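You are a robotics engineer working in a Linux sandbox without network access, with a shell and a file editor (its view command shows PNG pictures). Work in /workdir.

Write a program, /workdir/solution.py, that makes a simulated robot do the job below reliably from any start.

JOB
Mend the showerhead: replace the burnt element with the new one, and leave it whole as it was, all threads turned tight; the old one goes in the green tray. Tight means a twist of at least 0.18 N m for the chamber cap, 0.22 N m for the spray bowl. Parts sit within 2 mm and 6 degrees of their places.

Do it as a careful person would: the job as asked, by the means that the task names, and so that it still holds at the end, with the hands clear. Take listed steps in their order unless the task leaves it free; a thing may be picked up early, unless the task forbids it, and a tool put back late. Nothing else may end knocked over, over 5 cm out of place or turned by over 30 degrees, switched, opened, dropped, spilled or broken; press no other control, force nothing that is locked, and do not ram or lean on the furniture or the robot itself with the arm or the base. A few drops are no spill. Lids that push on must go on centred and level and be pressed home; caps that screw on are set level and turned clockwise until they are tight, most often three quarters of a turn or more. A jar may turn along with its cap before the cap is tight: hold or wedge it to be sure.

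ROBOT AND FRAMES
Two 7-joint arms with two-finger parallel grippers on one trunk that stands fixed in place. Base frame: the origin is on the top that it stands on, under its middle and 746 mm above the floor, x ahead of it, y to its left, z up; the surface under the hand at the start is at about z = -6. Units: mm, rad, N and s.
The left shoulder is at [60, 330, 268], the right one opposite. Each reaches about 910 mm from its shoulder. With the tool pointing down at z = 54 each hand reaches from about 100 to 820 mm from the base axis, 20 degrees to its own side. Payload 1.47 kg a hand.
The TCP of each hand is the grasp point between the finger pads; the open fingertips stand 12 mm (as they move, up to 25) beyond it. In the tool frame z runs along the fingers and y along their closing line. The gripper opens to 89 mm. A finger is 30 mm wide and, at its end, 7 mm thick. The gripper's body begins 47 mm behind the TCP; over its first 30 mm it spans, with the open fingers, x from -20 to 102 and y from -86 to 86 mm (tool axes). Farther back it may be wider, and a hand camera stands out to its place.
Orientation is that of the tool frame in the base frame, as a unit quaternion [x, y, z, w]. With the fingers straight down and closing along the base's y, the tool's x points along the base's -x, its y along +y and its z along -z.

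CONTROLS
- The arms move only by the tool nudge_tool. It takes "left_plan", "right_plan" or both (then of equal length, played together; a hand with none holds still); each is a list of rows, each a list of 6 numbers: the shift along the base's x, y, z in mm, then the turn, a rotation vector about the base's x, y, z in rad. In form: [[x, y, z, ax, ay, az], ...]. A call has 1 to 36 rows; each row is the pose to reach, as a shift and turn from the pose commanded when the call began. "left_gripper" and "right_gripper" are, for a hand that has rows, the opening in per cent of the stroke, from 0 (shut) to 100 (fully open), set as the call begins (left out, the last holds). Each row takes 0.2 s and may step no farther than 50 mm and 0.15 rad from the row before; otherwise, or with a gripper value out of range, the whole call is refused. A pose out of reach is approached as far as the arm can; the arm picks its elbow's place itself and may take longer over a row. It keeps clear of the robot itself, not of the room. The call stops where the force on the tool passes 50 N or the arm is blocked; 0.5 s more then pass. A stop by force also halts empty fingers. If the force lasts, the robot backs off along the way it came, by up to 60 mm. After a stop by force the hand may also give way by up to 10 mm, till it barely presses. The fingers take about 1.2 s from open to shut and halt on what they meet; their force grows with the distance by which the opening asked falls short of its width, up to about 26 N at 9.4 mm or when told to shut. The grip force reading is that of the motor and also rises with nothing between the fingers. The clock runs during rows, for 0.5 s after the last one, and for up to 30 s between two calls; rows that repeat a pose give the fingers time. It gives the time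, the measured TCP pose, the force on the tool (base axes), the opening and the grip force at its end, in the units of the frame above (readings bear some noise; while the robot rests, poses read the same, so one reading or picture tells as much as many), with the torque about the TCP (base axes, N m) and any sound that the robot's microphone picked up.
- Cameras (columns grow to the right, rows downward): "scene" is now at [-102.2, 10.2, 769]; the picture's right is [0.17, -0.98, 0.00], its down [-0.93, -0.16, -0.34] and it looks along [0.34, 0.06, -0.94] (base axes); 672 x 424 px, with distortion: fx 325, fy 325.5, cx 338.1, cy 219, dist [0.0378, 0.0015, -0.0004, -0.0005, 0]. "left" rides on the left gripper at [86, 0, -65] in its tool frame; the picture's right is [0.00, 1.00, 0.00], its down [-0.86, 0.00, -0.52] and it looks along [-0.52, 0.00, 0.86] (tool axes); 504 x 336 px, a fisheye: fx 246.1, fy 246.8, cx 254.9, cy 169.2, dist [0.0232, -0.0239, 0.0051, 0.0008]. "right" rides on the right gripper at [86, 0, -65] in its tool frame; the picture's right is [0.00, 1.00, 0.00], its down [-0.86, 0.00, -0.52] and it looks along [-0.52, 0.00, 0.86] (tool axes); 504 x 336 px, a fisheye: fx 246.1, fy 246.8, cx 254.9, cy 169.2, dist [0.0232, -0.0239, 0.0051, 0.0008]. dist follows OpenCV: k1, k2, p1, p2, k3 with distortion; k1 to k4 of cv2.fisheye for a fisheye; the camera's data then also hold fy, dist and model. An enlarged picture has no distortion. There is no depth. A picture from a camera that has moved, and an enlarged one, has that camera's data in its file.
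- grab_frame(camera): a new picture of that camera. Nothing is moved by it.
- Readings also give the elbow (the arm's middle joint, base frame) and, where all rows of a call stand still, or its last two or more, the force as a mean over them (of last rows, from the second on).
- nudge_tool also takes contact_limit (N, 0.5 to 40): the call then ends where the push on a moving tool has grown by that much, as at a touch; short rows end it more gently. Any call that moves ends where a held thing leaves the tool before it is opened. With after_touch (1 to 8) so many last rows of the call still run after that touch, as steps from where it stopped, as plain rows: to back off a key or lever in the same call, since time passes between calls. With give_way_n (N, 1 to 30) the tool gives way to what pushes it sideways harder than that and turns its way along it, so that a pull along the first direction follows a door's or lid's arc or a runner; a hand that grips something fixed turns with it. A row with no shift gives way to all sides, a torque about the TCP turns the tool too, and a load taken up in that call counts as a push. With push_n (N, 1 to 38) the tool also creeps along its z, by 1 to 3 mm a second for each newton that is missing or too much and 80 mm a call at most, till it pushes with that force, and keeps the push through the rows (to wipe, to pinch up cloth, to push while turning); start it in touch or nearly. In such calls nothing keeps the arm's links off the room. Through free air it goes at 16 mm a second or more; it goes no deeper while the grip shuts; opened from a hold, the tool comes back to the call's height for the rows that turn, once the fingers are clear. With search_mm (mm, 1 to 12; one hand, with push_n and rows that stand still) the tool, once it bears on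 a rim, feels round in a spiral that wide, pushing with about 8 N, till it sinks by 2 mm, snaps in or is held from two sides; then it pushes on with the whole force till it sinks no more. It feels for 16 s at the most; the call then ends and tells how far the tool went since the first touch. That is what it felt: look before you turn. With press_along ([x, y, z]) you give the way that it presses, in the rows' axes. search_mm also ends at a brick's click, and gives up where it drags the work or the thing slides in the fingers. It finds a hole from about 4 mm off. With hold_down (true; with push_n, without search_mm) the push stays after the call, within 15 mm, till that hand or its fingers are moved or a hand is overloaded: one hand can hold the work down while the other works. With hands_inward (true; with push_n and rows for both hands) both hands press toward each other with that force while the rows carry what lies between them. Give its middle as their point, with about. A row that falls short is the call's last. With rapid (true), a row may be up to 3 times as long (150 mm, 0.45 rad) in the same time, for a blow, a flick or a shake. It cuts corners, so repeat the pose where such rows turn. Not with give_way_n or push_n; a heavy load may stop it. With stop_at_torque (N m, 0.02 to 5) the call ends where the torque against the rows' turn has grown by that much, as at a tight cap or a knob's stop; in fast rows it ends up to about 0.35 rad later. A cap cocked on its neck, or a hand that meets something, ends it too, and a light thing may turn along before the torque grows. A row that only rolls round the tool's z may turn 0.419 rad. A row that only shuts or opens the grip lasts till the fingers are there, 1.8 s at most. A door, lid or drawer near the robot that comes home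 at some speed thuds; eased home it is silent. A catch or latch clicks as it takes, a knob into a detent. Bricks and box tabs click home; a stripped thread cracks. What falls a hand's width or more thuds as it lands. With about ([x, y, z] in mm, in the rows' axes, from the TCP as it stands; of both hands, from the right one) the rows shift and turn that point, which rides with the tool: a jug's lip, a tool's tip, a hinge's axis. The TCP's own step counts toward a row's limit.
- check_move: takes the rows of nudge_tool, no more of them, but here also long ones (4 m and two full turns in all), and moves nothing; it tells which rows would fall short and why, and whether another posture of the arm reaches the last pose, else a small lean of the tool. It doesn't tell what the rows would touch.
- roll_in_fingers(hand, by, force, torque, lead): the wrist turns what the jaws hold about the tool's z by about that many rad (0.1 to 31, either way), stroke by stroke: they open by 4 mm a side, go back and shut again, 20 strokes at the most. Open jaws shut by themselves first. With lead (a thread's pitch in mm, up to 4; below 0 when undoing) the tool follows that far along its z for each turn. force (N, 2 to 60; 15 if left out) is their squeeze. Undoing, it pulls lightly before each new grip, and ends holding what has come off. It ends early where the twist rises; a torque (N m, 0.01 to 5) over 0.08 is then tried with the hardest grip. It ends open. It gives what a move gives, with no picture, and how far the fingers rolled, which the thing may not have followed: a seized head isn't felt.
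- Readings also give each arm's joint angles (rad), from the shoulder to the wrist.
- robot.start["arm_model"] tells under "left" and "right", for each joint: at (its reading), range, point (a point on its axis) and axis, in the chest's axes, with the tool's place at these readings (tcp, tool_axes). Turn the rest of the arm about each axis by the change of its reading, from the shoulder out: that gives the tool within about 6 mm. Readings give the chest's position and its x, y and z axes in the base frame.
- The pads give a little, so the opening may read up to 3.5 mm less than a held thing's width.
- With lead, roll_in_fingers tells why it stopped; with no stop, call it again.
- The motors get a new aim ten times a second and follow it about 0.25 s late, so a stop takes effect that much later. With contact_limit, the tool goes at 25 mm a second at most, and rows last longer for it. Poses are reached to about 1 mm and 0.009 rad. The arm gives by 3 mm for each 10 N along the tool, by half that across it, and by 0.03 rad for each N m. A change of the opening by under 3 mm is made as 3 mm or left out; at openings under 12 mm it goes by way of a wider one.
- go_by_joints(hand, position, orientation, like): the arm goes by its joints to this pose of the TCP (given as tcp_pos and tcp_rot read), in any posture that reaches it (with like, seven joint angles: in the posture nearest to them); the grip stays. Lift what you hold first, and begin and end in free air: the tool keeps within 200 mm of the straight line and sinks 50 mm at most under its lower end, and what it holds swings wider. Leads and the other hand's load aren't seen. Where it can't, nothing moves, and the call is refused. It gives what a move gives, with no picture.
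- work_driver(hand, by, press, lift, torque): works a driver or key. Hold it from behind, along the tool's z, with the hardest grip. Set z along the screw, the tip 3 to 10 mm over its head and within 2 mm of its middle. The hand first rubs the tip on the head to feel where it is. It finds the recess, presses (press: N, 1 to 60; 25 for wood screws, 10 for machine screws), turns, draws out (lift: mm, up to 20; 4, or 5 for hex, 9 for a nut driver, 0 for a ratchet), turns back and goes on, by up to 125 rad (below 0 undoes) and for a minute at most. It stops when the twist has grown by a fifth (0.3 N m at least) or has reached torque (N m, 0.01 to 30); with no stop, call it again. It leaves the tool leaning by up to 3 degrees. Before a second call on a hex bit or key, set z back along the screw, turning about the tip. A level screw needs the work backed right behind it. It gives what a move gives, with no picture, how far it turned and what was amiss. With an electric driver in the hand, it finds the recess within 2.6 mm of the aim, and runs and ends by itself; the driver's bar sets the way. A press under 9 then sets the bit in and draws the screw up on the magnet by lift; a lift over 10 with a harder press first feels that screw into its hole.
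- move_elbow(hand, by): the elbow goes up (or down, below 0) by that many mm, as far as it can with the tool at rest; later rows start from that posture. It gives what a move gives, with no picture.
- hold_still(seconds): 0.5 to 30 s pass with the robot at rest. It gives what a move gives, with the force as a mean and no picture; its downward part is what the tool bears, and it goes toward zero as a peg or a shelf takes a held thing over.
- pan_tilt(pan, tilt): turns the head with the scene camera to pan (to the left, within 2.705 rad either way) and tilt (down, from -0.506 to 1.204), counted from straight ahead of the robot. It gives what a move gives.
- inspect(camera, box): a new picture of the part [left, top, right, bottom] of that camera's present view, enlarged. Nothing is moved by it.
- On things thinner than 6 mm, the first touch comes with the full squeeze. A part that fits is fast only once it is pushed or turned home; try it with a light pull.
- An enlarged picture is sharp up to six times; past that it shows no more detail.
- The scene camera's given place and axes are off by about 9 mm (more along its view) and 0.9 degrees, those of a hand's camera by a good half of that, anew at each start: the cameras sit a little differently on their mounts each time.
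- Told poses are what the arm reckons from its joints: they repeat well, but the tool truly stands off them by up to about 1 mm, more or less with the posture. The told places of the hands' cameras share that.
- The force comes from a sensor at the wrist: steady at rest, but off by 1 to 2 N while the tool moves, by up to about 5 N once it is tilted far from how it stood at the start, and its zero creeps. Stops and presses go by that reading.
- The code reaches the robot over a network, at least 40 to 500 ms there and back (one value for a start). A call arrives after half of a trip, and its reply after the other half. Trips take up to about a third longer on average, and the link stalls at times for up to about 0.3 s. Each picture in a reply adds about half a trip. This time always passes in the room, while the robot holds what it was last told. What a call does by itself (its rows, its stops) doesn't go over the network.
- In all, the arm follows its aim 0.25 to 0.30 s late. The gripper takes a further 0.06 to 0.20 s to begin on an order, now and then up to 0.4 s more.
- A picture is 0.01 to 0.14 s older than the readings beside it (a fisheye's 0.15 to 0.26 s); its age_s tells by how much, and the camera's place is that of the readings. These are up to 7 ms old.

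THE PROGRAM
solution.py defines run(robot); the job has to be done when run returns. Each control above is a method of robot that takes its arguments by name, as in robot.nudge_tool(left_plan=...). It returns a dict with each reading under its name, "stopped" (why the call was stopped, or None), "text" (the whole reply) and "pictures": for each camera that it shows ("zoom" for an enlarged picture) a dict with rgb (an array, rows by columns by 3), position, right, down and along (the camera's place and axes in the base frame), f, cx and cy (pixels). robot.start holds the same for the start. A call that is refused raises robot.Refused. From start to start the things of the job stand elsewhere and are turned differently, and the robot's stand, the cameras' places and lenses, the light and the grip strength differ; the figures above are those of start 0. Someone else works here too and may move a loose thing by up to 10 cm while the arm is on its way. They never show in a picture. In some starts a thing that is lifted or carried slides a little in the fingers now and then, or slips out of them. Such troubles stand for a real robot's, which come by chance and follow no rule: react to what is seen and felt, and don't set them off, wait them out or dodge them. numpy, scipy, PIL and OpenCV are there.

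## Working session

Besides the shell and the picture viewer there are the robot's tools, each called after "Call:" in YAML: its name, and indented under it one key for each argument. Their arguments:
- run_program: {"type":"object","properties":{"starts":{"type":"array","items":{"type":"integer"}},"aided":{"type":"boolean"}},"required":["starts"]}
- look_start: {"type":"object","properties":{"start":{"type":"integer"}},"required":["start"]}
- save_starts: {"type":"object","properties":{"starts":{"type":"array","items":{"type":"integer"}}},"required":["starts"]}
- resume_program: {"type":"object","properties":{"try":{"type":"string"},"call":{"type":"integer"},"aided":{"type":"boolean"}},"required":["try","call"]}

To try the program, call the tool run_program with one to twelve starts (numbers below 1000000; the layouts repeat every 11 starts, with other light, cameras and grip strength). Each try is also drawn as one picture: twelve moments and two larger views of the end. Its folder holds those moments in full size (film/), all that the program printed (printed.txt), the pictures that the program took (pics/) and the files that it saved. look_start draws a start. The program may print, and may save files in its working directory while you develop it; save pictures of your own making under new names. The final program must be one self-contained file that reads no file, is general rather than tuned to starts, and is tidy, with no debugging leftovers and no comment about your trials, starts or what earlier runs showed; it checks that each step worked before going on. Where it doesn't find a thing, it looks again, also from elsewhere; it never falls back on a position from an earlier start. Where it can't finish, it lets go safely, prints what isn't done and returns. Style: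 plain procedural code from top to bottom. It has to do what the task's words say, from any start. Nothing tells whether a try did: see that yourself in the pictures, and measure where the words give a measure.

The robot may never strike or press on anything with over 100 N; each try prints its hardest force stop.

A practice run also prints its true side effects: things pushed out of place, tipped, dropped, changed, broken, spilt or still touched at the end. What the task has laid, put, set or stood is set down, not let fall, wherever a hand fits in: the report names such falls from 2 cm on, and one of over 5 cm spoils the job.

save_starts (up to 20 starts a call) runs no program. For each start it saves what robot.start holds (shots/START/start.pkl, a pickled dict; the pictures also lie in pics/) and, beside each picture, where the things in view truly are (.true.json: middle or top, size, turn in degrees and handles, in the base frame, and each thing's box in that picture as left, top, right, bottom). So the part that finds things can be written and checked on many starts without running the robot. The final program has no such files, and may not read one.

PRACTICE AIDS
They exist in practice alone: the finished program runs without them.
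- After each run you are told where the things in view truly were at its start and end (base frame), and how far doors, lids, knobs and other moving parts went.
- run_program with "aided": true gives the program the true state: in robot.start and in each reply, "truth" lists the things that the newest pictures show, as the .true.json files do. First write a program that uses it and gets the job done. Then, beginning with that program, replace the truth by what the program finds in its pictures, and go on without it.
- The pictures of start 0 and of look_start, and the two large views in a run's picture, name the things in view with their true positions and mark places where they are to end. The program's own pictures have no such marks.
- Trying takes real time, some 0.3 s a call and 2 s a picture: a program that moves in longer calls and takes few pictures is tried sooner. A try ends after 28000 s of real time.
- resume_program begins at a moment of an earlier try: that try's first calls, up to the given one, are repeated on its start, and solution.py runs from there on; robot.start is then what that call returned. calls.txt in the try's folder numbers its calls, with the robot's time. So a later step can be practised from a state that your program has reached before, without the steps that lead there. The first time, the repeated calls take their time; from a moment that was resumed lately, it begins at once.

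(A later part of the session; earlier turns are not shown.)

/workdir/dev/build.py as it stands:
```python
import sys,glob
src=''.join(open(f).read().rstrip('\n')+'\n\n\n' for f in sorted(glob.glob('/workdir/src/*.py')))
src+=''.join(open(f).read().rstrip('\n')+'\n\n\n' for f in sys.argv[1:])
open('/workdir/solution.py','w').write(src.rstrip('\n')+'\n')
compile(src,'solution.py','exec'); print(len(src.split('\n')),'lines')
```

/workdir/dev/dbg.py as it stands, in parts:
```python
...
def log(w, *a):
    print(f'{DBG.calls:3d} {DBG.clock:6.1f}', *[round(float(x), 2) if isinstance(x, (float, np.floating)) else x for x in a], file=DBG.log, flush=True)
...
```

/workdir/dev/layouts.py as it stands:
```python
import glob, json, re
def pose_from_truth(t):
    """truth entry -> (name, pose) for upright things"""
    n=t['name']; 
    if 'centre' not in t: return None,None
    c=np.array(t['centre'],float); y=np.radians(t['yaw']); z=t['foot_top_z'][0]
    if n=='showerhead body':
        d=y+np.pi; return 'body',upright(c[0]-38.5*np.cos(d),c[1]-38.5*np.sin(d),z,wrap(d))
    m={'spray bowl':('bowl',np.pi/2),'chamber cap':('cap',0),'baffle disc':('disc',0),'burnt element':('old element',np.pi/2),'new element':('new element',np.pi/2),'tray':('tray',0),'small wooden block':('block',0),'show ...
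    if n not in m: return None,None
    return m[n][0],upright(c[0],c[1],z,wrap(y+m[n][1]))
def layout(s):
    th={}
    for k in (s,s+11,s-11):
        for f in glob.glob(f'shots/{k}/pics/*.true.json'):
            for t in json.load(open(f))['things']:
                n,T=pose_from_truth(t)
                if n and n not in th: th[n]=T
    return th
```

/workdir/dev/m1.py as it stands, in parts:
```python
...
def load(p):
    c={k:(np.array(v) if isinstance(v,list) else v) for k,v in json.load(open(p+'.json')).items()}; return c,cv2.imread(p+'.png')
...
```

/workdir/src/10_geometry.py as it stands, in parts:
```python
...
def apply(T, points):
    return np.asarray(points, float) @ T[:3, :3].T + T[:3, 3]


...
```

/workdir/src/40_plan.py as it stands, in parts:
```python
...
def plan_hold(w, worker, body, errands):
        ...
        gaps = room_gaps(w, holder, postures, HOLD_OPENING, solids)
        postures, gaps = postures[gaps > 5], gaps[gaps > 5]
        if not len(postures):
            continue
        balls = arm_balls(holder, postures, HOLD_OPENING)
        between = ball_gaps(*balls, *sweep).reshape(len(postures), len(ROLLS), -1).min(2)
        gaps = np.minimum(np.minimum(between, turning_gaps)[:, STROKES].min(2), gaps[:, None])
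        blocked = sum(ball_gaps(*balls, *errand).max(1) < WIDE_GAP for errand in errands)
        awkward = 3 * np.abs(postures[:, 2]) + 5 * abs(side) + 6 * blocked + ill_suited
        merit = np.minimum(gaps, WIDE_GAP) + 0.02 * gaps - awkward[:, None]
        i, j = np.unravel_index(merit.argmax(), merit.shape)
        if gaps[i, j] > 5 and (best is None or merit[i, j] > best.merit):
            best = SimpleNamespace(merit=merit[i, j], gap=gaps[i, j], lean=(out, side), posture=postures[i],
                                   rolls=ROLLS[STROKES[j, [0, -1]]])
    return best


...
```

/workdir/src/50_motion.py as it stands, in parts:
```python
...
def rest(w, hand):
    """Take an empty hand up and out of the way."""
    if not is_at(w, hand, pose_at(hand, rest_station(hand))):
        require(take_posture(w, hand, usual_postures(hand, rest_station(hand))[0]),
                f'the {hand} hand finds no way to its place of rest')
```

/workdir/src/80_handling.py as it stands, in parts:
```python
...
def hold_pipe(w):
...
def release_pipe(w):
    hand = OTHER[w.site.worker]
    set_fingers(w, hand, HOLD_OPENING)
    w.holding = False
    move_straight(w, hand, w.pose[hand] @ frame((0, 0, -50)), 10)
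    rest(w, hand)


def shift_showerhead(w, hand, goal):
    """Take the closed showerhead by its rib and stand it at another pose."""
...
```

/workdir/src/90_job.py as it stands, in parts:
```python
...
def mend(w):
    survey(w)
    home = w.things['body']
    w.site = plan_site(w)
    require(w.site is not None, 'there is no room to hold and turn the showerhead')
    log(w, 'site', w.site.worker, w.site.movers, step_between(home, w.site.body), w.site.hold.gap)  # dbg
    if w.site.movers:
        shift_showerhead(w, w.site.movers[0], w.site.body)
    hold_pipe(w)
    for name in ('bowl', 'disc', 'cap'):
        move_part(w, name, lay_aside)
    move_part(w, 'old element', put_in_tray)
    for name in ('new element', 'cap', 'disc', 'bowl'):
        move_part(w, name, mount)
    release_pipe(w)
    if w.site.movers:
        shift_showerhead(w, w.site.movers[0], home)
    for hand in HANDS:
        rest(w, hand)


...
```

```bash
cd /workdir && python3 dev/t2.py; ls runs | tail -30; ls runs/020_start1
```

```text
0 right [] [0. 0.] 0 gap 25 20 [30. 15.] [-0.13 -0.26 -0.34  3.01 -1.01  0.8  -1.  ] [-2.7   0.77] 0.1
    swing (2, np.float64(31.0)) 0.0 bowl [ 296. -263.] disc [281.  -8.] cap [ 416. -233.] [287.   79.   66.5  -2.2   0. ] 12 32 0.1
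1 right ['right', 'left'] [35.  0.] -15 gap 25 14 [30. 15.] [-0.3  -0.27  0.31  3.   -0.54  0.83 -1.  ] [-2.7   0.77] 0.9
    swing (2, np.float64(31.0)) 0.0 bowl [ 331. -199.] disc [241.  11.] cap [ 76. 116.] [149.   -9.   70.5  -2.    0. ] 12 32 0.1
2 right ['right', 'left'] [35.  0.] 0 gap 30 15 [30. 30.] [-0.11 -0.09 -0.07  2.88 -0.63  0.98 -1.15] [-2.7   0.77] 0.8
    swing (2, np.float64(36.0)) 0.0 bowl [ 284. -192.] disc [149. -12.] cap [254.  33.] [341.   -84.    65.5    1.25   0.  ] 12 30 0.1
3 right ['right', 'left'] [35.  0.] -15 gap 26 14 [30. 30.] [-0.11 -0.09 -0.07  2.87 -0.6   1.   -1.15] [-2.7   0.77] 1.9
    swing (2, np.float64(36.0)) 0.0 bowl [ 341. -189.] disc [266.  21.] cap [281. -69.] [141.    -9.    68.5   -0.99   0.  ] 22 22 0.1
4 right ['left'] [  0. -70.] 0 gap 23 14 [30. 15.] [-0.46  0.07  0.34  2.63 -0.32  1.   -0.69] [-2.7   0.77] 2.0
    swing (2, np.float64(18.0)) 0.0 bowl [ 300. -166.] disc [150.  74.] cap [165.  -1.] [370.   -56.    66.5   -0.74   0.  ] 12 36 0.1
5 right [] [0. 0.] 0 gap 30 16 [30. 30.] [-0.69 -0.43  1.17  3.02  0.02  0.93 -1.46] [-2.7   0.77] 0.1
    swing (2, np.float64(12.0)) 0.0 bowl [ 278. -151.] disc [293. -31.] cap [143.  59.] [ 44.   118.    65.5   -2.29   0.  ] 12 21 0.1
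6 right ['right', 'left'] [0. 0.] 30 gap 38 14 [ 30. -30.] [-2.24 -0.22  0.18  3.    0.7   1.    1.15] [-2.7   0.77] 2.0
    swing (3, np.float64(9.0)) 0.9 bowl [270. -31.] disc [150. -61.] cap [285.  74.] [178.     2.    68.5   -1.25   0.  ] 12 20 0.9
7 right ['right', 'left'] [  0. -35.] 15 gap 30 14 [ 20. -30.] [-1.87 -0.21 -0.02  2.94  0.64  0.91  1.46] [-2.7   0.77] 2.3
    swing None 0.8 bowl [ 294. -193.] disc [ 399. -148.] cap [ 234. -103.] [107.22 -16.5   74.82   1.28   0.3 ] 22 12 0.9
8 right ['right', 'left'] [110.   0.] 0 gap 28 13 [30. 30.] [ 0.16 -0.12 -0.02  2.89 -0.56  1.02 -1.15] [-2.7   0.77] 5.3
    swing (2, np.float64(36.0)) 0.0 bowl [ 80. 141.] disc [245.   6.] cap [155.  -9.] [193.    37.    72.5    2.77   0.  ] 22 29 0.1
9 right ['right'] [61. 35.] -15 gap 24 14 [30. 15.] [-1.24  0.23  0.21  2.46 -1.23  0.64 -1.31] [-2.7   0.77] 1.8
    swing (3, np.float64(31.0)) 0.0 bowl [ 332. -416.] disc [ 287. -131.] cap [167.  49.] [ 229.   -469.     67.5    -0.04    0.  ] 12 20 0.1
10 left ['left', 'right'] [0. 0.] 15 gap 24 15 [ 30. -30.] [ 0.24 -0.1  -0.02  2.9   0.61  0.98  1.15] [-1.93  1.54] 0.2
    swing (2, np.float64(20.0)) 0.0 bowl [-153.  236.] disc [207.  -4.] cap [  27. -154.] [140.    18.    65.5    1.88   0.  ] 22 27 0.1
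004_start0
005_start0
006_start0
007_start0
008_start0
009_start0
010_start0
011_start0
012_start0
013_start0
014_start0
014_start1
014_start10
014_start11
014_start2
014_start3
014_start4
014_start5
014_start6
014_start7
014_start8
014_start9
015_start3
016_start0
017_start0
017_start1
018_start1
019_start1
020_start1
021_start0
calls.txt
film
film.png
log.txt
pics
printed.txt
shots.pkl
solution.py
```

View /workdir/start0/pics/000_scene.png

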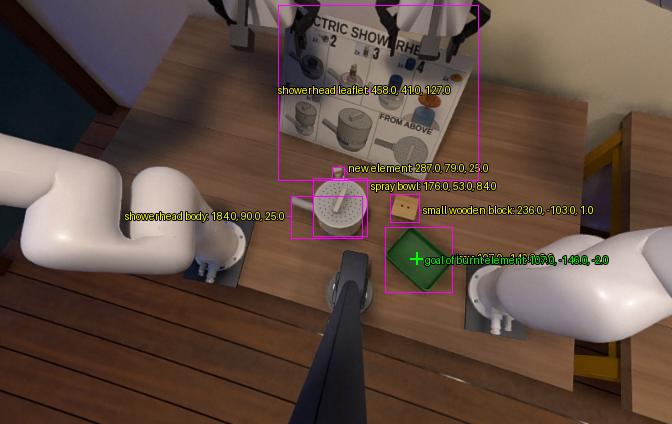

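```bash
cd /workdir && python3 - <<'E'
import re
p='src/40_plan.py'; s=open(p).read()
s=s.replace("""        awkward = 3 * np.abs(postures[:, 2]) + 5 * abs(side) + 6 * blocked + ill_suited
""","""        backward = np.maximum(np.abs(postures[:, 0]) - 1.4, 0)
        awkward = 3 * np.abs(postures[:, 2]) + 20 * backward + 5 * abs(side) + 6 * blocked + ill_suited
""")
open(p,'w').write(s)
p='src/90_job.py'; s=open(p).read()
s=s.replace("""        shift_showerhead(w, w.site.movers[0], w.site.body)
    hold_pipe(w)""","""        shift_showerhead(w, w.site.movers[0], w.site.body)
        rest(w, w.site.movers[0])
    hold_pipe(w)""")
s=s.replace("""    release_pipe(w)
""","""    rest(w, w.site.worker)
    release_pipe(w)
""")
open(p,'w').write(s)
E
python3 dev/t2.py | sed -n '13,16p'; python3 dev/build.py dev/dbg.py dev/stub.py
```

```text
6 right ['right', 'left'] [0. 0.] -30 gap 24 14 [30. 30.] [ 0.13 -0.15 -0.11  2.94 -0.64  1.   -1.15] [-2.7   0.77] 2.0
    swing (2, np.float64(36.0)) 0.0 bowl [270. -31.] disc [150. -61.] cap [ 75. 119.] [178.     2.    68.5   -1.25   0.  ] 12 20 0.1
7 right ['right', 'left'] [ 18. -30.] 30 gap 23 13 [ 20. -15.] [-1.34 -0.34 -0.4   3.03  0.47  0.64  1.46] [-2.7   0.77] 4.3
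    swing None 0.7 bowl [ 311. -189.] disc [ 221. -114.] cap [ 401. -129.] [107.22 -16.5   74.82   1.28   0.3 ] 22 12 0.8
1151 lines
```

Call:
run_program:
  starts: [0,1,2,3,4,5,6,7,8,9,10]
  aided: true

```text
start 0: the program ran to its end; ended at 615 s after 284 calls; force stops 0; side effects: none; picture: runs/022_start0/film.png
truly, at the start (base frame, mm): showerhead body middle [184.0, 90.0, 25.0], turned -102.0 degrees; new element middle [287.0, 79.0, 25.0], turned -155.0 degrees; spray bowl middle [176.0, 53.0, 84.0], turned -102.0 degrees; green tray top [107.0, -146.0, -2.0], turned -124.0 degrees; showerhead leaflet middle [458.0, 41.0, 127.0], turned -102.0 degrees; small wooden block middle [236.0, -103.0, 1.0], turned -97.0 degrees; tray middle [107.0, -146.0, 8.0], turned -124.0 degrees
truly, at the end (base frame, mm): showerhead body middle [183.0, 91.0, 25.0], turned -103.0 degrees; new element middle [175.0, 53.0, 52.0], turned 77.0 degrees; spray bowl middle [174.0, 53.0, 84.0], turned 81.0 degrees; burnt element middle [100.0, -169.0, 13.0], turned -42.0 degrees; green tray top [105.0, -145.0, -2.0], turned -124.0 degrees
MOVED disc [49.59 44.25 -0.4   0.    0.    0.  ] 0 471.3
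END new [ 1  0 58]t0 bowl[ 0  0 90]t0 old t 95 cpu 3

start 1: the program ran to its end; ended at 672 s after 320 calls; force stops 0; side effects: none; picture: runs/022_start1/film.png
truly, at the start (base frame, mm): showerhead body middle [159.0, 169.0, 29.0], turned -87.0 degrees; new element middle [149.0, -9.0, 29.0], turned -130.0 degrees; spray bowl middle [162.0, 130.0, 87.0], turned -87.0 degrees; green tray top [42.0, -146.0, 2.0], turned -136.0 degrees; showerhead leaflet middle [465.0, 109.0, 130.0], turned -105.0 degrees; small wooden block middle [224.0, -88.0, 5.0], turned -97.0 degrees
truly, at the end (base frame, mm): showerhead body middle [159.0, 170.0, 29.0], turned -86.0 degrees; spray bowl middle [162.0, 132.0, 88.0], turned 102.0 degrees; burnt element middle [42.0, -119.0, 33.0], turned 90.0 degrees; green tray top [42.0, -146.0, 2.0], turned -136.0 degrees
END new [ 0 -1 58]t0 bowl[ 0  0 90]t0 old t 0 cpu 3

start 2: the program ran to its end; ended at 341 s after 181 calls; force stops 0; side effects: shower body is still touched; shower element is still touched; picture: runs/022_start2/film.png
truly, at the start (base frame, mm): showerhead body middle [137.0, 131.0, 24.0], turned -102.0 degrees; new element middle [341.0, -84.0, 24.0], turned 23.0 degrees; spray bowl middle [129.0, 94.0, 83.0], turned -102.0 degrees; green tray top [60.0, -163.0, -3.0], turned -120.0 degrees; showerhead leaflet middle [439.0, 200.0, 126.0], turned -97.0 degrees; small wooden block middle [233.0, -58.0, 0.0], turned -92.0 degrees
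truly, at the end (base frame, mm): showerhead body middle [171.0, 130.0, 24.0], turned -101.0 degrees; new element middle [164.0, 93.0, 60.0], turned 79.0 degrees; baffle disc middle [149.0, -11.0, 2.0], turned -46.0 degrees; chamber cap middle [255.0, 33.0, 21.0], turned 90.0 degrees; spray bowl middle [253.0, -207.0, 38.0], turned 90.0 degrees; burnt element middle [40.0, -161.0, 12.0], turned -118.0 degrees; green tray top [58.0, -162.0, -3.0], turned -119.0 degrees; small wooden block middle [233.0, -58.0, 0.0], turned -92.0 degrees; showerhead leaflet middle [439.0, 200.0, 126.0], turned -97.0 degrees; tray middle [58.0, -162.0, 7.0], turned -119.0 degrees
SLID new element [-0.72  0.73  5.  ] 2 336.2
Stopped: the new element does not go home
END new [ 0  1 67]t2 bowl[  89 -299   45]t0 old t 95 cpu 2

start 3: the program ran to its end; ended at 581 s after 306 calls; force stops 0; side effects: none; picture: runs/022_start3/film.png
truly, at the start (base frame, mm): showerhead body middle [125.0, 134.0, 27.0], turned -89.0 degrees; new element middle [141.0, -9.0, 27.0], turned -161.0 degrees; spray bowl middle [126.0, 96.0, 86.0], turned -89.0 degrees; green tray top [8.0, -147.0, 0.0], turned -94.0 degrees; showerhead leaflet middle [460.0, 124.0, 129.0], turned -100.0 degrees; small wooden block middle [204.0, -76.0, 3.0], turned -96.0 degrees
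truly, at the end (base frame, mm): showerhead body middle [126.0, 133.0, 27.0], turned -89.0 degrees; new element middle [127.0, 95.0, 54.0], turned -89.0 degrees; spray bowl middle [127.0, 95.0, 86.0], turned 98.0 degrees; burnt element middle [8.0, -129.0, 31.0], turned 90.0 degrees; green tray top [8.0, -147.0, 0.0], turned -94.0 degrees; small wooden block middle [204.0, -76.0, 3.0], turned -96.0 degrees; tray middle [8.0, -147.0, 10.0], turned -94.0 degrees; showerhead leaflet middle [460.0, 124.0, 129.0], turned -100.0 degrees
Stopped: the right hand finds no way to its place of rest
END new [ 0  0 58]t0 bowl[ 0  0 90]t0 old t 0 cpu 4

start 4: the program ran to its end; ended at 470 s after 245 calls; force stops 0; side effects: shower body is still touched; shower baffle is still touched; picture: runs/022_start4/film.png
truly, at the start (base frame, mm): showerhead body middle [223.0, 275.0, 25.0], turned -137.0 degrees; new element middle [370.0, -56.0, 25.0], turned -91.0 degrees; spray bowl middle [194.0, 249.0, 83.0], turned -137.0 degrees; green tray top [139.0, -124.0, -2.0], turned -92.0 degrees; showerhead leaflet middle [484.0, 226.0, 126.0], turned -95.0 degrees; small wooden block middle [246.0, 11.0, 1.0], turned -96.0 degrees; tray middle [139.0, -124.0, 8.0], turned -92.0 degrees
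truly, at the end (base frame, mm): showerhead body middle [222.0, 206.0, 25.0], turned -137.0 degrees; new element middle [194.0, 180.0, 52.0], turned 43.0 degrees; baffle disc middle [193.0, 180.0, 104.0], turned -137.0 degrees; chamber cap middle [193.0, 180.0, 73.0], turned -133.0 degrees; spray bowl middle [299.0, -166.0, 38.0], turned 90.0 degrees; burnt element middle [166.0, -102.0, 20.0], turned -2.0 degrees; green tray top [140.0, -124.0, -2.0], turned -92.0 degrees; showerhead leaflet middle [484.0, 226.0, 126.0], turned -95.0 degrees; small wooden block middle [246.0, 11.0, 1.0], turned -96.0 degrees; tray middle [140.0, -124.0, 8.0], turned -92.0 degrees
Stopped: the disc does not go home
END new [ 0  0 58]t0 bowl[ 105 -346   44]t0 old t 70 cpu 4

start 5: the program ran to its end; ended at 592 s after 274 calls; force stops 0; side effects: none; picture: runs/022_start5/film.png
truly, at the start (base frame, mm): showerhead body middle [172.0, 202.0, 24.0], turned -88.0 degrees; new element middle [44.0, 118.0, 24.0], turned -129.0 degrees; spray bowl middle [174.0, 164.0, 82.0], turned -88.0 degrees; green tray top [86.0, -144.0, -3.0], turned -62.0 degrees; showerhead leaflet middle [424.0, 138.0, 125.0], turned -78.0 degrees; small wooden block middle [205.0, -11.0, 0.0], turned -96.0 degrees
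truly, at the end (base frame, mm): showerhead body middle [169.0, 202.0, 24.0], turned -89.0 degrees; spray bowl middle [169.0, 164.0, 82.0], turned 94.0 degrees; burnt element middle [94.0, -119.0, 28.0], turned 90.0 degrees; green tray top [86.0, -144.0, -3.0], turned -62.0 degrees
END new [-1  0 58]t0 bowl[-1  0 89]t0 old t 0 cpu 2

start 6: the program ran to its end; ended at 607 s after 314 calls; force stops 0; side effects: none; picture: runs/022_start6/film.png
truly, at the start (base frame, mm): showerhead body middle [176.0, 152.0, 27.0], turned -60.0 degrees; new element middle [178.0, 2.0, 27.0], turned 89.0 degrees; spray bowl middle [195.0, 118.0, 85.0], turned -60.0 degrees; green tray top [50.0, -175.0, 0.0], turned -119.0 degrees; showerhead leaflet middle [443.0, -52.0, 128.0], turned -92.0 degrees; small wooden block middle [236.0, -142.0, 3.0], turned -93.0 degrees
truly, at the end (base frame, mm): showerhead body middle [176.0, 152.0, 27.0], turned -60.0 degrees; spray bowl middle [195.0, 119.0, 85.0], turned 125.0 degrees; burnt element middle [49.0, -134.0, 31.0], turned 90.0 degrees; green tray top [50.0, -175.0, 0.0], turned -119.0 degrees
END new [ 1  0 58]t0 bowl[ 0  0 89]t0 old t 0 cpu 4

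start 7: the program ran to its end; ended at 646 s after 345 calls; force stops 0; side effects: none; picture: runs/022_start7/film.png
truly, at the start (base frame, mm): showerhead body middle [165.0, 142.0, 30.0], turned -52.0 degrees; new element middle [104.0, -15.0, 30.0], turned 155.0 degrees; spray bowl middle [189.0, 111.0, 89.0], turned -52.0 degrees; green tray top [74.0, -152.0, 3.0], turned -104.0 degrees; showerhead leaflet middle [388.0, 128.0, 132.0], turned -88.0 degrees; small wooden block middle [213.0, -25.0, 6.0], turned -88.0 degrees
truly, at the end (base frame, mm): showerhead body middle [166.0, 142.0, 30.0], turned -53.0 degrees; new element middle [189.0, 111.0, 57.0], turned 126.0 degrees; chamber cap middle [189.0, 112.0, 79.0], turned 123.0 degrees; spray bowl middle [189.0, 112.0, 89.0], turned 134.0 degrees; burnt element middle [53.0, -121.0, 28.0], turned 87.0 degrees; green tray top [73.0, -151.0, 3.0], turned -103.0 degrees
The bowl slipped out of the right hand.
FIND spray bowl [282.0, -205.0, 44.0] 0 143.5
SLID old element [-0.29 -0.57  2.8 ] 0 310.2
END new [ 0  0 58]t0 bowl[ 0  1 90]t0 old t 58 cpu 8

start 8: the program ran to its end; ended at 32 s after 18 calls; force stops 0; side effects: none; picture: runs/022_start8/film.png
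truly, at the start (base frame, mm): showerhead body middle [104.0, 179.0, 31.0], turned -88.0 degrees; new element middle [193.0, 37.0, 31.0], turned 49.0 degrees; spray bowl middle [106.0, 140.0, 89.0], turned -88.0 degrees; green tray top [85.0, -127.0, 4.0], turned -86.0 degrees; showerhead leaflet middle [385.0, 37.0, 132.0], turned -85.0 degrees
truly, at the end (base frame, mm): showerhead body middle [104.0, 179.0, 31.0], turned -88.0 degrees; new element middle [193.0, 37.0, 31.0], turned 49.0 degrees; spray bowl middle [106.0, 140.0, 89.0], turned -88.0 degrees; green tray top [85.0, -127.0, 4.0], turned -86.0 degrees; showerhead leaflet middle [385.0, 37.0, 132.0], turned -85.0 degrees; small wooden block middle [213.0, -81.0, 7.0], turned -84.0 degrees; tray middle [85.0, -127.0, 14.0], turned -86.0 degrees
Stopped: the right hand can not get to the bowl
END new [  88 -104   31]t0 bowl[ 1 -1 89]t0 old t None cpu 6

start 9: the program ran to its end; ended at 640 s after 305 calls; force stops 0; side effects: none; picture: runs/022_start9/film.png
truly, at the start (base frame, mm): showerhead body middle [122.0, -173.0, 26.0], turned -91.0 degrees; new element middle [229.0, -469.0, 26.0], turned 48.0 degrees; spray bowl middle [121.0, -211.0, 84.0], turned -91.0 degrees; green tray top [90.0, -531.0, -1.0], turned -89.0 degrees; showerhead leaflet middle [433.0, -107.0, 127.0], turned -78.0 degrees
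truly, at the end (base frame, mm): showerhead body middle [190.0, -138.0, 26.0], turned -106.0 degrees; new element middle [180.0, -174.0, 53.0], turned 74.0 degrees; spray bowl middle [180.0, -175.0, 85.0], turned 81.0 degrees; burnt element middle [91.0, -549.0, 30.0], turned 90.0 degrees; green tray top [90.0, -531.0, -1.0], turned -89.0 degrees; small wooden block middle [209.0, -362.0, 2.0], turned -94.0 degrees
MOVED bowl [-16.88 -55.75  -0.1    0.     0.    -0.  ] 0 531.4
Stopped: there is no free way for the showerhead
END new [ 1  1 58]t0 bowl[ 1  0 90]t0 old t 0 cpu 4

start 10: the program ran to its end; ended at 171 s after 80 calls; force stops 0; side effects: shower body is still touched; shower bowl is still touched; picture: runs/022_start10/film.png
truly, at the start (base frame, mm): showerhead body middle [147.0, -132.0, 24.0], turned 90.0 degrees; new element middle [140.0, 18.0, 24.0], turned 32.0 degrees; spray bowl middle [147.0, -93.0, 82.0], turned 90.0 degrees; green tray top [193.0, 136.0, -3.0], turned 55.0 degrees
truly, at the end (base frame, mm): showerhead body middle [156.0, -130.0, 24.0], turned 104.0 degrees; new element middle [140.0, 18.0, 24.0], turned 32.0 degrees; baffle disc middle [147.0, -93.0, 96.0], turned 104.0 degrees; chamber cap middle [147.0, -93.0, 72.0], turned 104.0 degrees; spray bowl middle [-4.0, 162.0, 81.0], turned 90.0 degrees; green tray top [193.0, 136.0, -3.0], turned 55.0 degrees; small wooden block middle [4.0, 127.0, 0.0], turned 84.0 degrees; tray middle [193.0, 136.0, 7.0], turned 55.0 degrees; showerhead leaflet middle [-249.0, -127.0, 125.0], turned 70.0 degrees
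SLID bowl [-0.64 -0.26  8.7 ] 0 166.3
Stopped: there is no place to set down the bowl
END new [ -7 111  31]t0 bowl[-151  255   88]t0 old t None cpu 1
```

```bash
cd /workdir && echo S8; head -30 runs/022_start8/log.txt | cut -c1-330; echo S3; grep -v settle runs/022_start3/log.txt | tail -18 | head -9| cut -c1-330; echo S9; grep -v settle runs/022_start9/log.txt | tail -16 | head -7 | cut -c1-250; grep -h -E 'touch (disc|new|cap|bowl)' runs/022_*/log.txt | cut -c1-100
```

```text
S8
 14   18.1 site right ['right', 'left'] [110.   0.   0.   0.   0.   0.] 27.91
 17   31.7      > nudge_tool right hand out of reach, approached as far as the arm can: row 3 (row 3: the arm would meet the robot's body; short by 16.0 mm and 0.0 rad)
 17   31.7 travel right 4 399.8 [106.   140.   207.    -1.44   0.  ] False
 18   31.7 body [104.0, 179.0, 31.0] -88.0 0 [0.0, 62.0]
 18   31.7 new element [193.0, 37.0, 31.0] 49.0 0 [0.0, 62.0]
 18   31.7 bowl [106.0, 140.0, 89.0] -88.0 0 [45.0, 134.0]
 18   31.7 leaflet [385.0, 37.0, 132.0] -85.0 0 [0.0, 265.0]
 18   31.7 tray [85.0, -127.0, 4.0] -86.0 0 [0.0, 28.0]
 18   31.7 block [213.0, -81.0, 7.0] -84.0 0 [0.0, 14.0]
S3
277  540.6 do up 9.23 [-0.9 -0.3  0.3] 0.29 [158.6  95.1 143.2]
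278  541.8 do up 9.28 [-1.  -0.2  0.7] 0.32 [158.5  95.1 143.2]
279  543.0 tight 9.28 0.36 [-3.2 -0.7  1.2]
279  543.0 seated bowl 0.1 [-3.2 -0.7  1.2]
282  546.1 look bowl [-0.11 -0.45  0.9   0.    0.    0.02] 0
292  566.0 travel right 4 400.1 [158.    95.   204.    -1.47   0.  ] True
293  566.0 look bowl [0. 0. 0. 0. 0. 0.] 0
300  576.8 shifted [-1.1  0.   0.2] 0.0
303  581.0 look bowl [ 1.   -0.67  0.    0.    0.    0.01] 0
S9
286  612.7 do up 9.12 [ 0.1 -0.3 -0.3] 0.16 [ 180.2 -175.   142.6]
287  614.1 do up 9.17 [-0.8 -0.6  0.1] 0.22 [ 180.2 -174.9  142.6]
288  615.5 do up 9.22 [-1.2 -0.4 -0.3] 0.29 [ 180.3 -174.9  142.6]
289  616.9 do up 9.27 [-1.9  0.2 -0.3] 0.31 [ 180.3 -174.9  142.5]
290  618.2 tight 9.27 0.37 [-2.3 -0.7  0.7]
290  618.2 seated bowl 0.6 [-2.3 -0.7  0.7]
293  621.6 look bowl [-1.11 -0.4  -0.6   0.    0.    0.  ] 0
164  342.3 touch new element -0.4 [-0.2 -0.4  0.3]
183  385.2 touch cap 6.3 [-0.2 -0.2  0.4]
231  497.8 touch disc 0.0 [-0.6 -0.1  1. ]
251  540.4 touch bowl 9.2 [-0.7 -0.1 -0.7]
175  360.9 touch new element 0.0 [0.  0.1 0.7]
195  400.5 touch cap 6.0 [-0.8 -0.1  0.9]
241  508.5 touch disc -0.1 [-0.1 -0.3  0.8]
261  550.8 touch bowl 6.3 [0.  0.4 0.5]
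179  340.5 touch new element 14.6 [0.4 0.2 1.6]
169  311.4 touch new element -0.0 [-0.4  0.1  0.2]
193  358.7 touch cap 5.9 [-0.3 -0.2  0.4]
235  450.5 touch disc 0.2 [-0.9 -0.2  1. ]
255  488.5 touch bowl 6.1 [-1.1  0.2 -1.7]
183  339.3 touch new element -0.1 [-0.1 -0.1  0.5]
200  371.1 touch cap 6.6 [-0.2 -0.4  0.6]
243  469.5 touch disc 6.2 [ 0.8 -0.3 -0.3]
153  323.1 touch new element -0.1 [-0.1  0.6  0.5]
171  360.5 touch cap 6.1 [-0.2  0.6  0.5]
222  474.4 touch disc 0.2 [0.1 0.1 0.8]
242  517.7 touch bowl 8.5 [ 0.1  0.5 -1.2]
173  334.6 touch new element 0.2 [ 0.3 -0.2 -0.7]
193  367.7 touch cap 6.2 [-0.1 -0.4  0. ]
236  461.5 touch disc -0.1 [ 0.2  0.1 -0.1]
254  499.0 touch bowl 6.4 [ 0.5 -0.6  0.2]
188  346.0 touch new element 0.1 [-0.8  0.   0.5]
208  380.3 touch cap 7.6 [-0.4 -0.3 -0.3]
262  492.9 touch disc 0.1 [-0.3  0.1  0.3]
279  524.9 touch bowl 6.3 [-0.4 -0.4  0.3]
186  375.9 touch new element 0.1 [ 0.1 -0.6 -0.2]
203  408.3 touch cap 6.4 [ 0.1 -1.1 -0.1]
248  518.8 touch disc -0.1 [ 0.5 -0.9  0.4]
270  563.5 touch bowl 6.2 [ 0.3 -0.7 -0.1]
```

```bash
cd /workdir && cat dev/sheet.py && cat > dev/v0.py <<'E'
import pickle,cv2,numpy as np,sys
from types import SimpleNamespace
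S=pickle.load(open(sys.argv[1]+'/shots.pkl','rb'))
ims=[]
for s in S:
    im=cv2.imdecode(s['pic']['rgb'],1)[...,::-1].copy(); im=cv2.resize(im,(300,300),interpolation=cv2.INTER_AREA)
    cv2.putText(im,s['tag'],(3,14),0,0.5,(0,255,255),1); ims.append(im)
while len(ims)%5: ims.append(0*ims[0])
cv2.imwrite('/tmp/v.png',np.vstack([np.hstack(ims[i:i+5]) for i in range(0,min(len(ims),20),5)]))
print({k:v for k,v in S[0]['pic'].items() if k!='rgb'})
E
python3 dev/v0.py runs/022_start0
```

```text
import sys, cv2, numpy as np
def sheet(paths, out, cols=3, scale=1.0):
    ims=[cv2.imread(p) for p in paths]
    h=max(i.shape[0] for i in ims); w=max(i.shape[1] for i in ims)
    rows=(len(ims)+cols-1)//cols
    S=np.zeros((rows*h,cols*w,3),np.uint8)
    for k,(i,p) in enumerate(zip(ims,paths)):
        i=i.copy()
        cv2.putText(i,'/'.join(p.split('/')[-3:])[-40:],(4,14),0,0.45,(0,255,255),1)
        S[k//cols*h:k//cols*h+i.shape[0],k%cols*w:k%cols*w+i.shape[1]]=i
    if scale!=1: S=cv2.resize(S,None,fx=scale,fy=scale,interpolation=cv2.INTER_AREA if scale<1 else cv2.INTER_CUBIC)
    cv2.imwrite(out,S)
if __name__=='__main__':
    sheet(sys.argv[4:],sys.argv[1],int(sys.argv[2]),float(sys.argv[3]))
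{'position': array([260.8,  36.2, 265.7]), 'right': array([-0.201 , -0.9796, -0.0031]), 'down': array([-0.8421,  0.1712,  0.5113]), 'along': array([-0.5003,  0.1054, -0.8594]), 'f': 472.4, 'cx': 251.6, 'cy': 389.9, 'age_s': 0.209}
```

View /tmp/v.png

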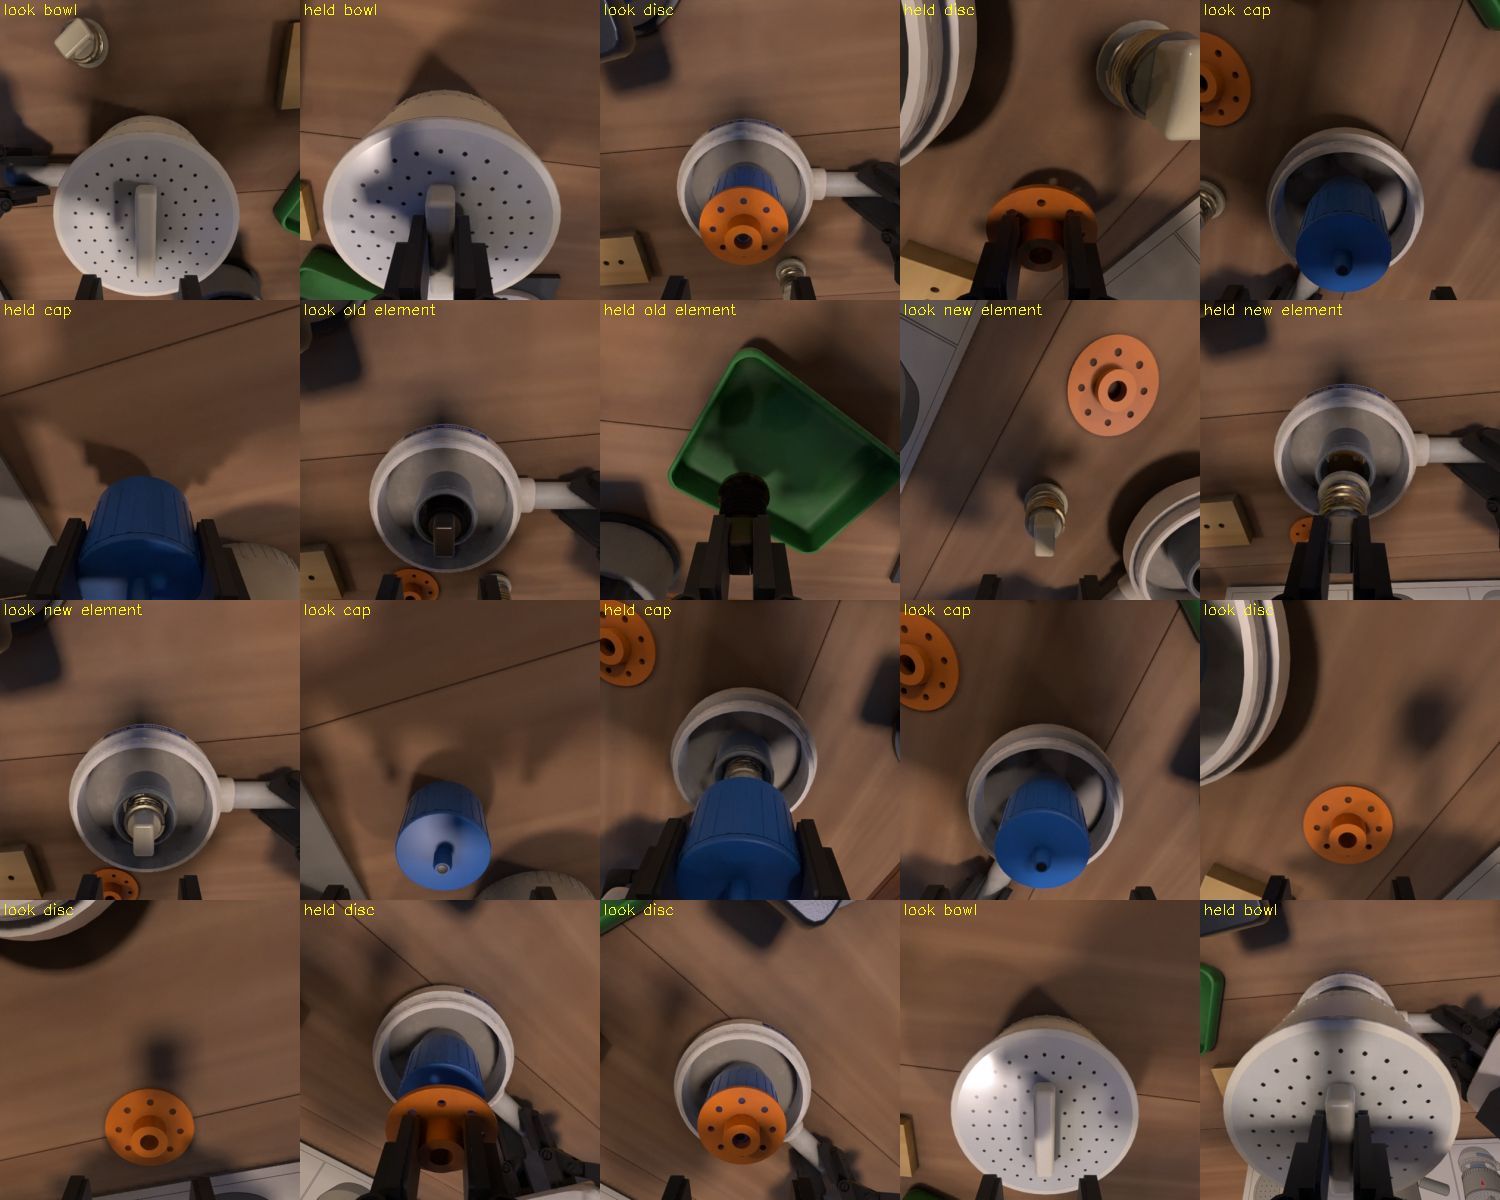

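```bash
cd /workdir && ls runs/022_start0/pics | wc -l; cat > dev/v1.py <<'E'
import pickle,glob
for f in sorted(glob.glob('src/[0-4]*.py')): exec(open(f).read())
from scipy.optimize import least_squares
np.set_printoptions(precision=2, suppress=True, linewidth=200)
S=pickle.load(open('runs/022_start0/shots.pkl','rb'))
s=S[0]; p=s['pic']; im=cv2.imdecode(p['rgb'],1)
g=np.log(im.mean(2).astype(np.float32)+10)
d=cv2.GaussianBlur(g,(0,0),4)-cv2.GaussianBlur(g,(0,0),2)
pk=np.argwhere((d==cv2.dilate(d,np.ones((9,9))))&(d>0.12))[:,::-1].astype(float)
R=np.c_[p['right'],p['down'],p['along']]
rays=np.c_[(pk-[p['cx'],p['cy']])/p['f'],np.ones(len(pk))]@R.T
T=s['things']['bowl']; z=T[2,3]+75
P=p['position']+rays*((z-p['position'][2])/rays[:,2])[:,None]
Q=apply(np.linalg.inv(T),P)[:,:2]; Q=Q[np.linalg.norm(Q,axis=1)<54]
RR=np.array([15,25,35.5,46])
f=lambda x:(lambda r:r-RR[np.abs(r[:,None]-RR).argmin(1)])(np.linalg.norm(Q-x[:2],axis=1)*x[2])
best=min((least_squares(f,[a,b,1],loss='cauchy',f_scale=.5) for a in (-6,-3,0,3,6) for b in (-6,-3,0,3,6)),key=lambda r:r.cost); x=best.x; print(x)
Q=(Q-x[:2])*x[2]; r=np.linalg.norm(Q,axis=1); a=np.degrees(np.arctan2(Q[:,1],Q[:,0]))
for k in RR: m=abs(r-k)<2; print(k,m.sum(),np.median(r[m]).round(2),np.sort(a[m]).round())
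cv2.imwrite('/tmp/v.png',np.hstack([cv2.imdecode(S[i]['pic']['rgb'],1)[...,::-1] for i in (0,8,9)]))
E
python3 dev/v1.py
```

```text
56
[-0.67  3.4   1.04]
15.0 6 15.57 [-126.  -90.  -55.   54.   90.  125.]
25.0 14 25.75 [-158. -135. -113.  -90.  -67.  -45.  -23.   22.   45.   67.   90.  113.  135.  157.]
35.5 20 35.75 [-156. -140. -123. -107.  -91.  -74.  -57.  -41.  -24.   -8.    8.   25.   41.   57.   73.   90.  106.  122.  139.  155.]
46.0 28 45.7 [-167. -154. -142. -129. -116. -103.  -90.  -77.  -64.  -52.  -38.  -25.  -13.    0.   13.   26.   38.   51.   64.   77.   90.  103.  116.  128.  141.  154.  167.  180.]
```

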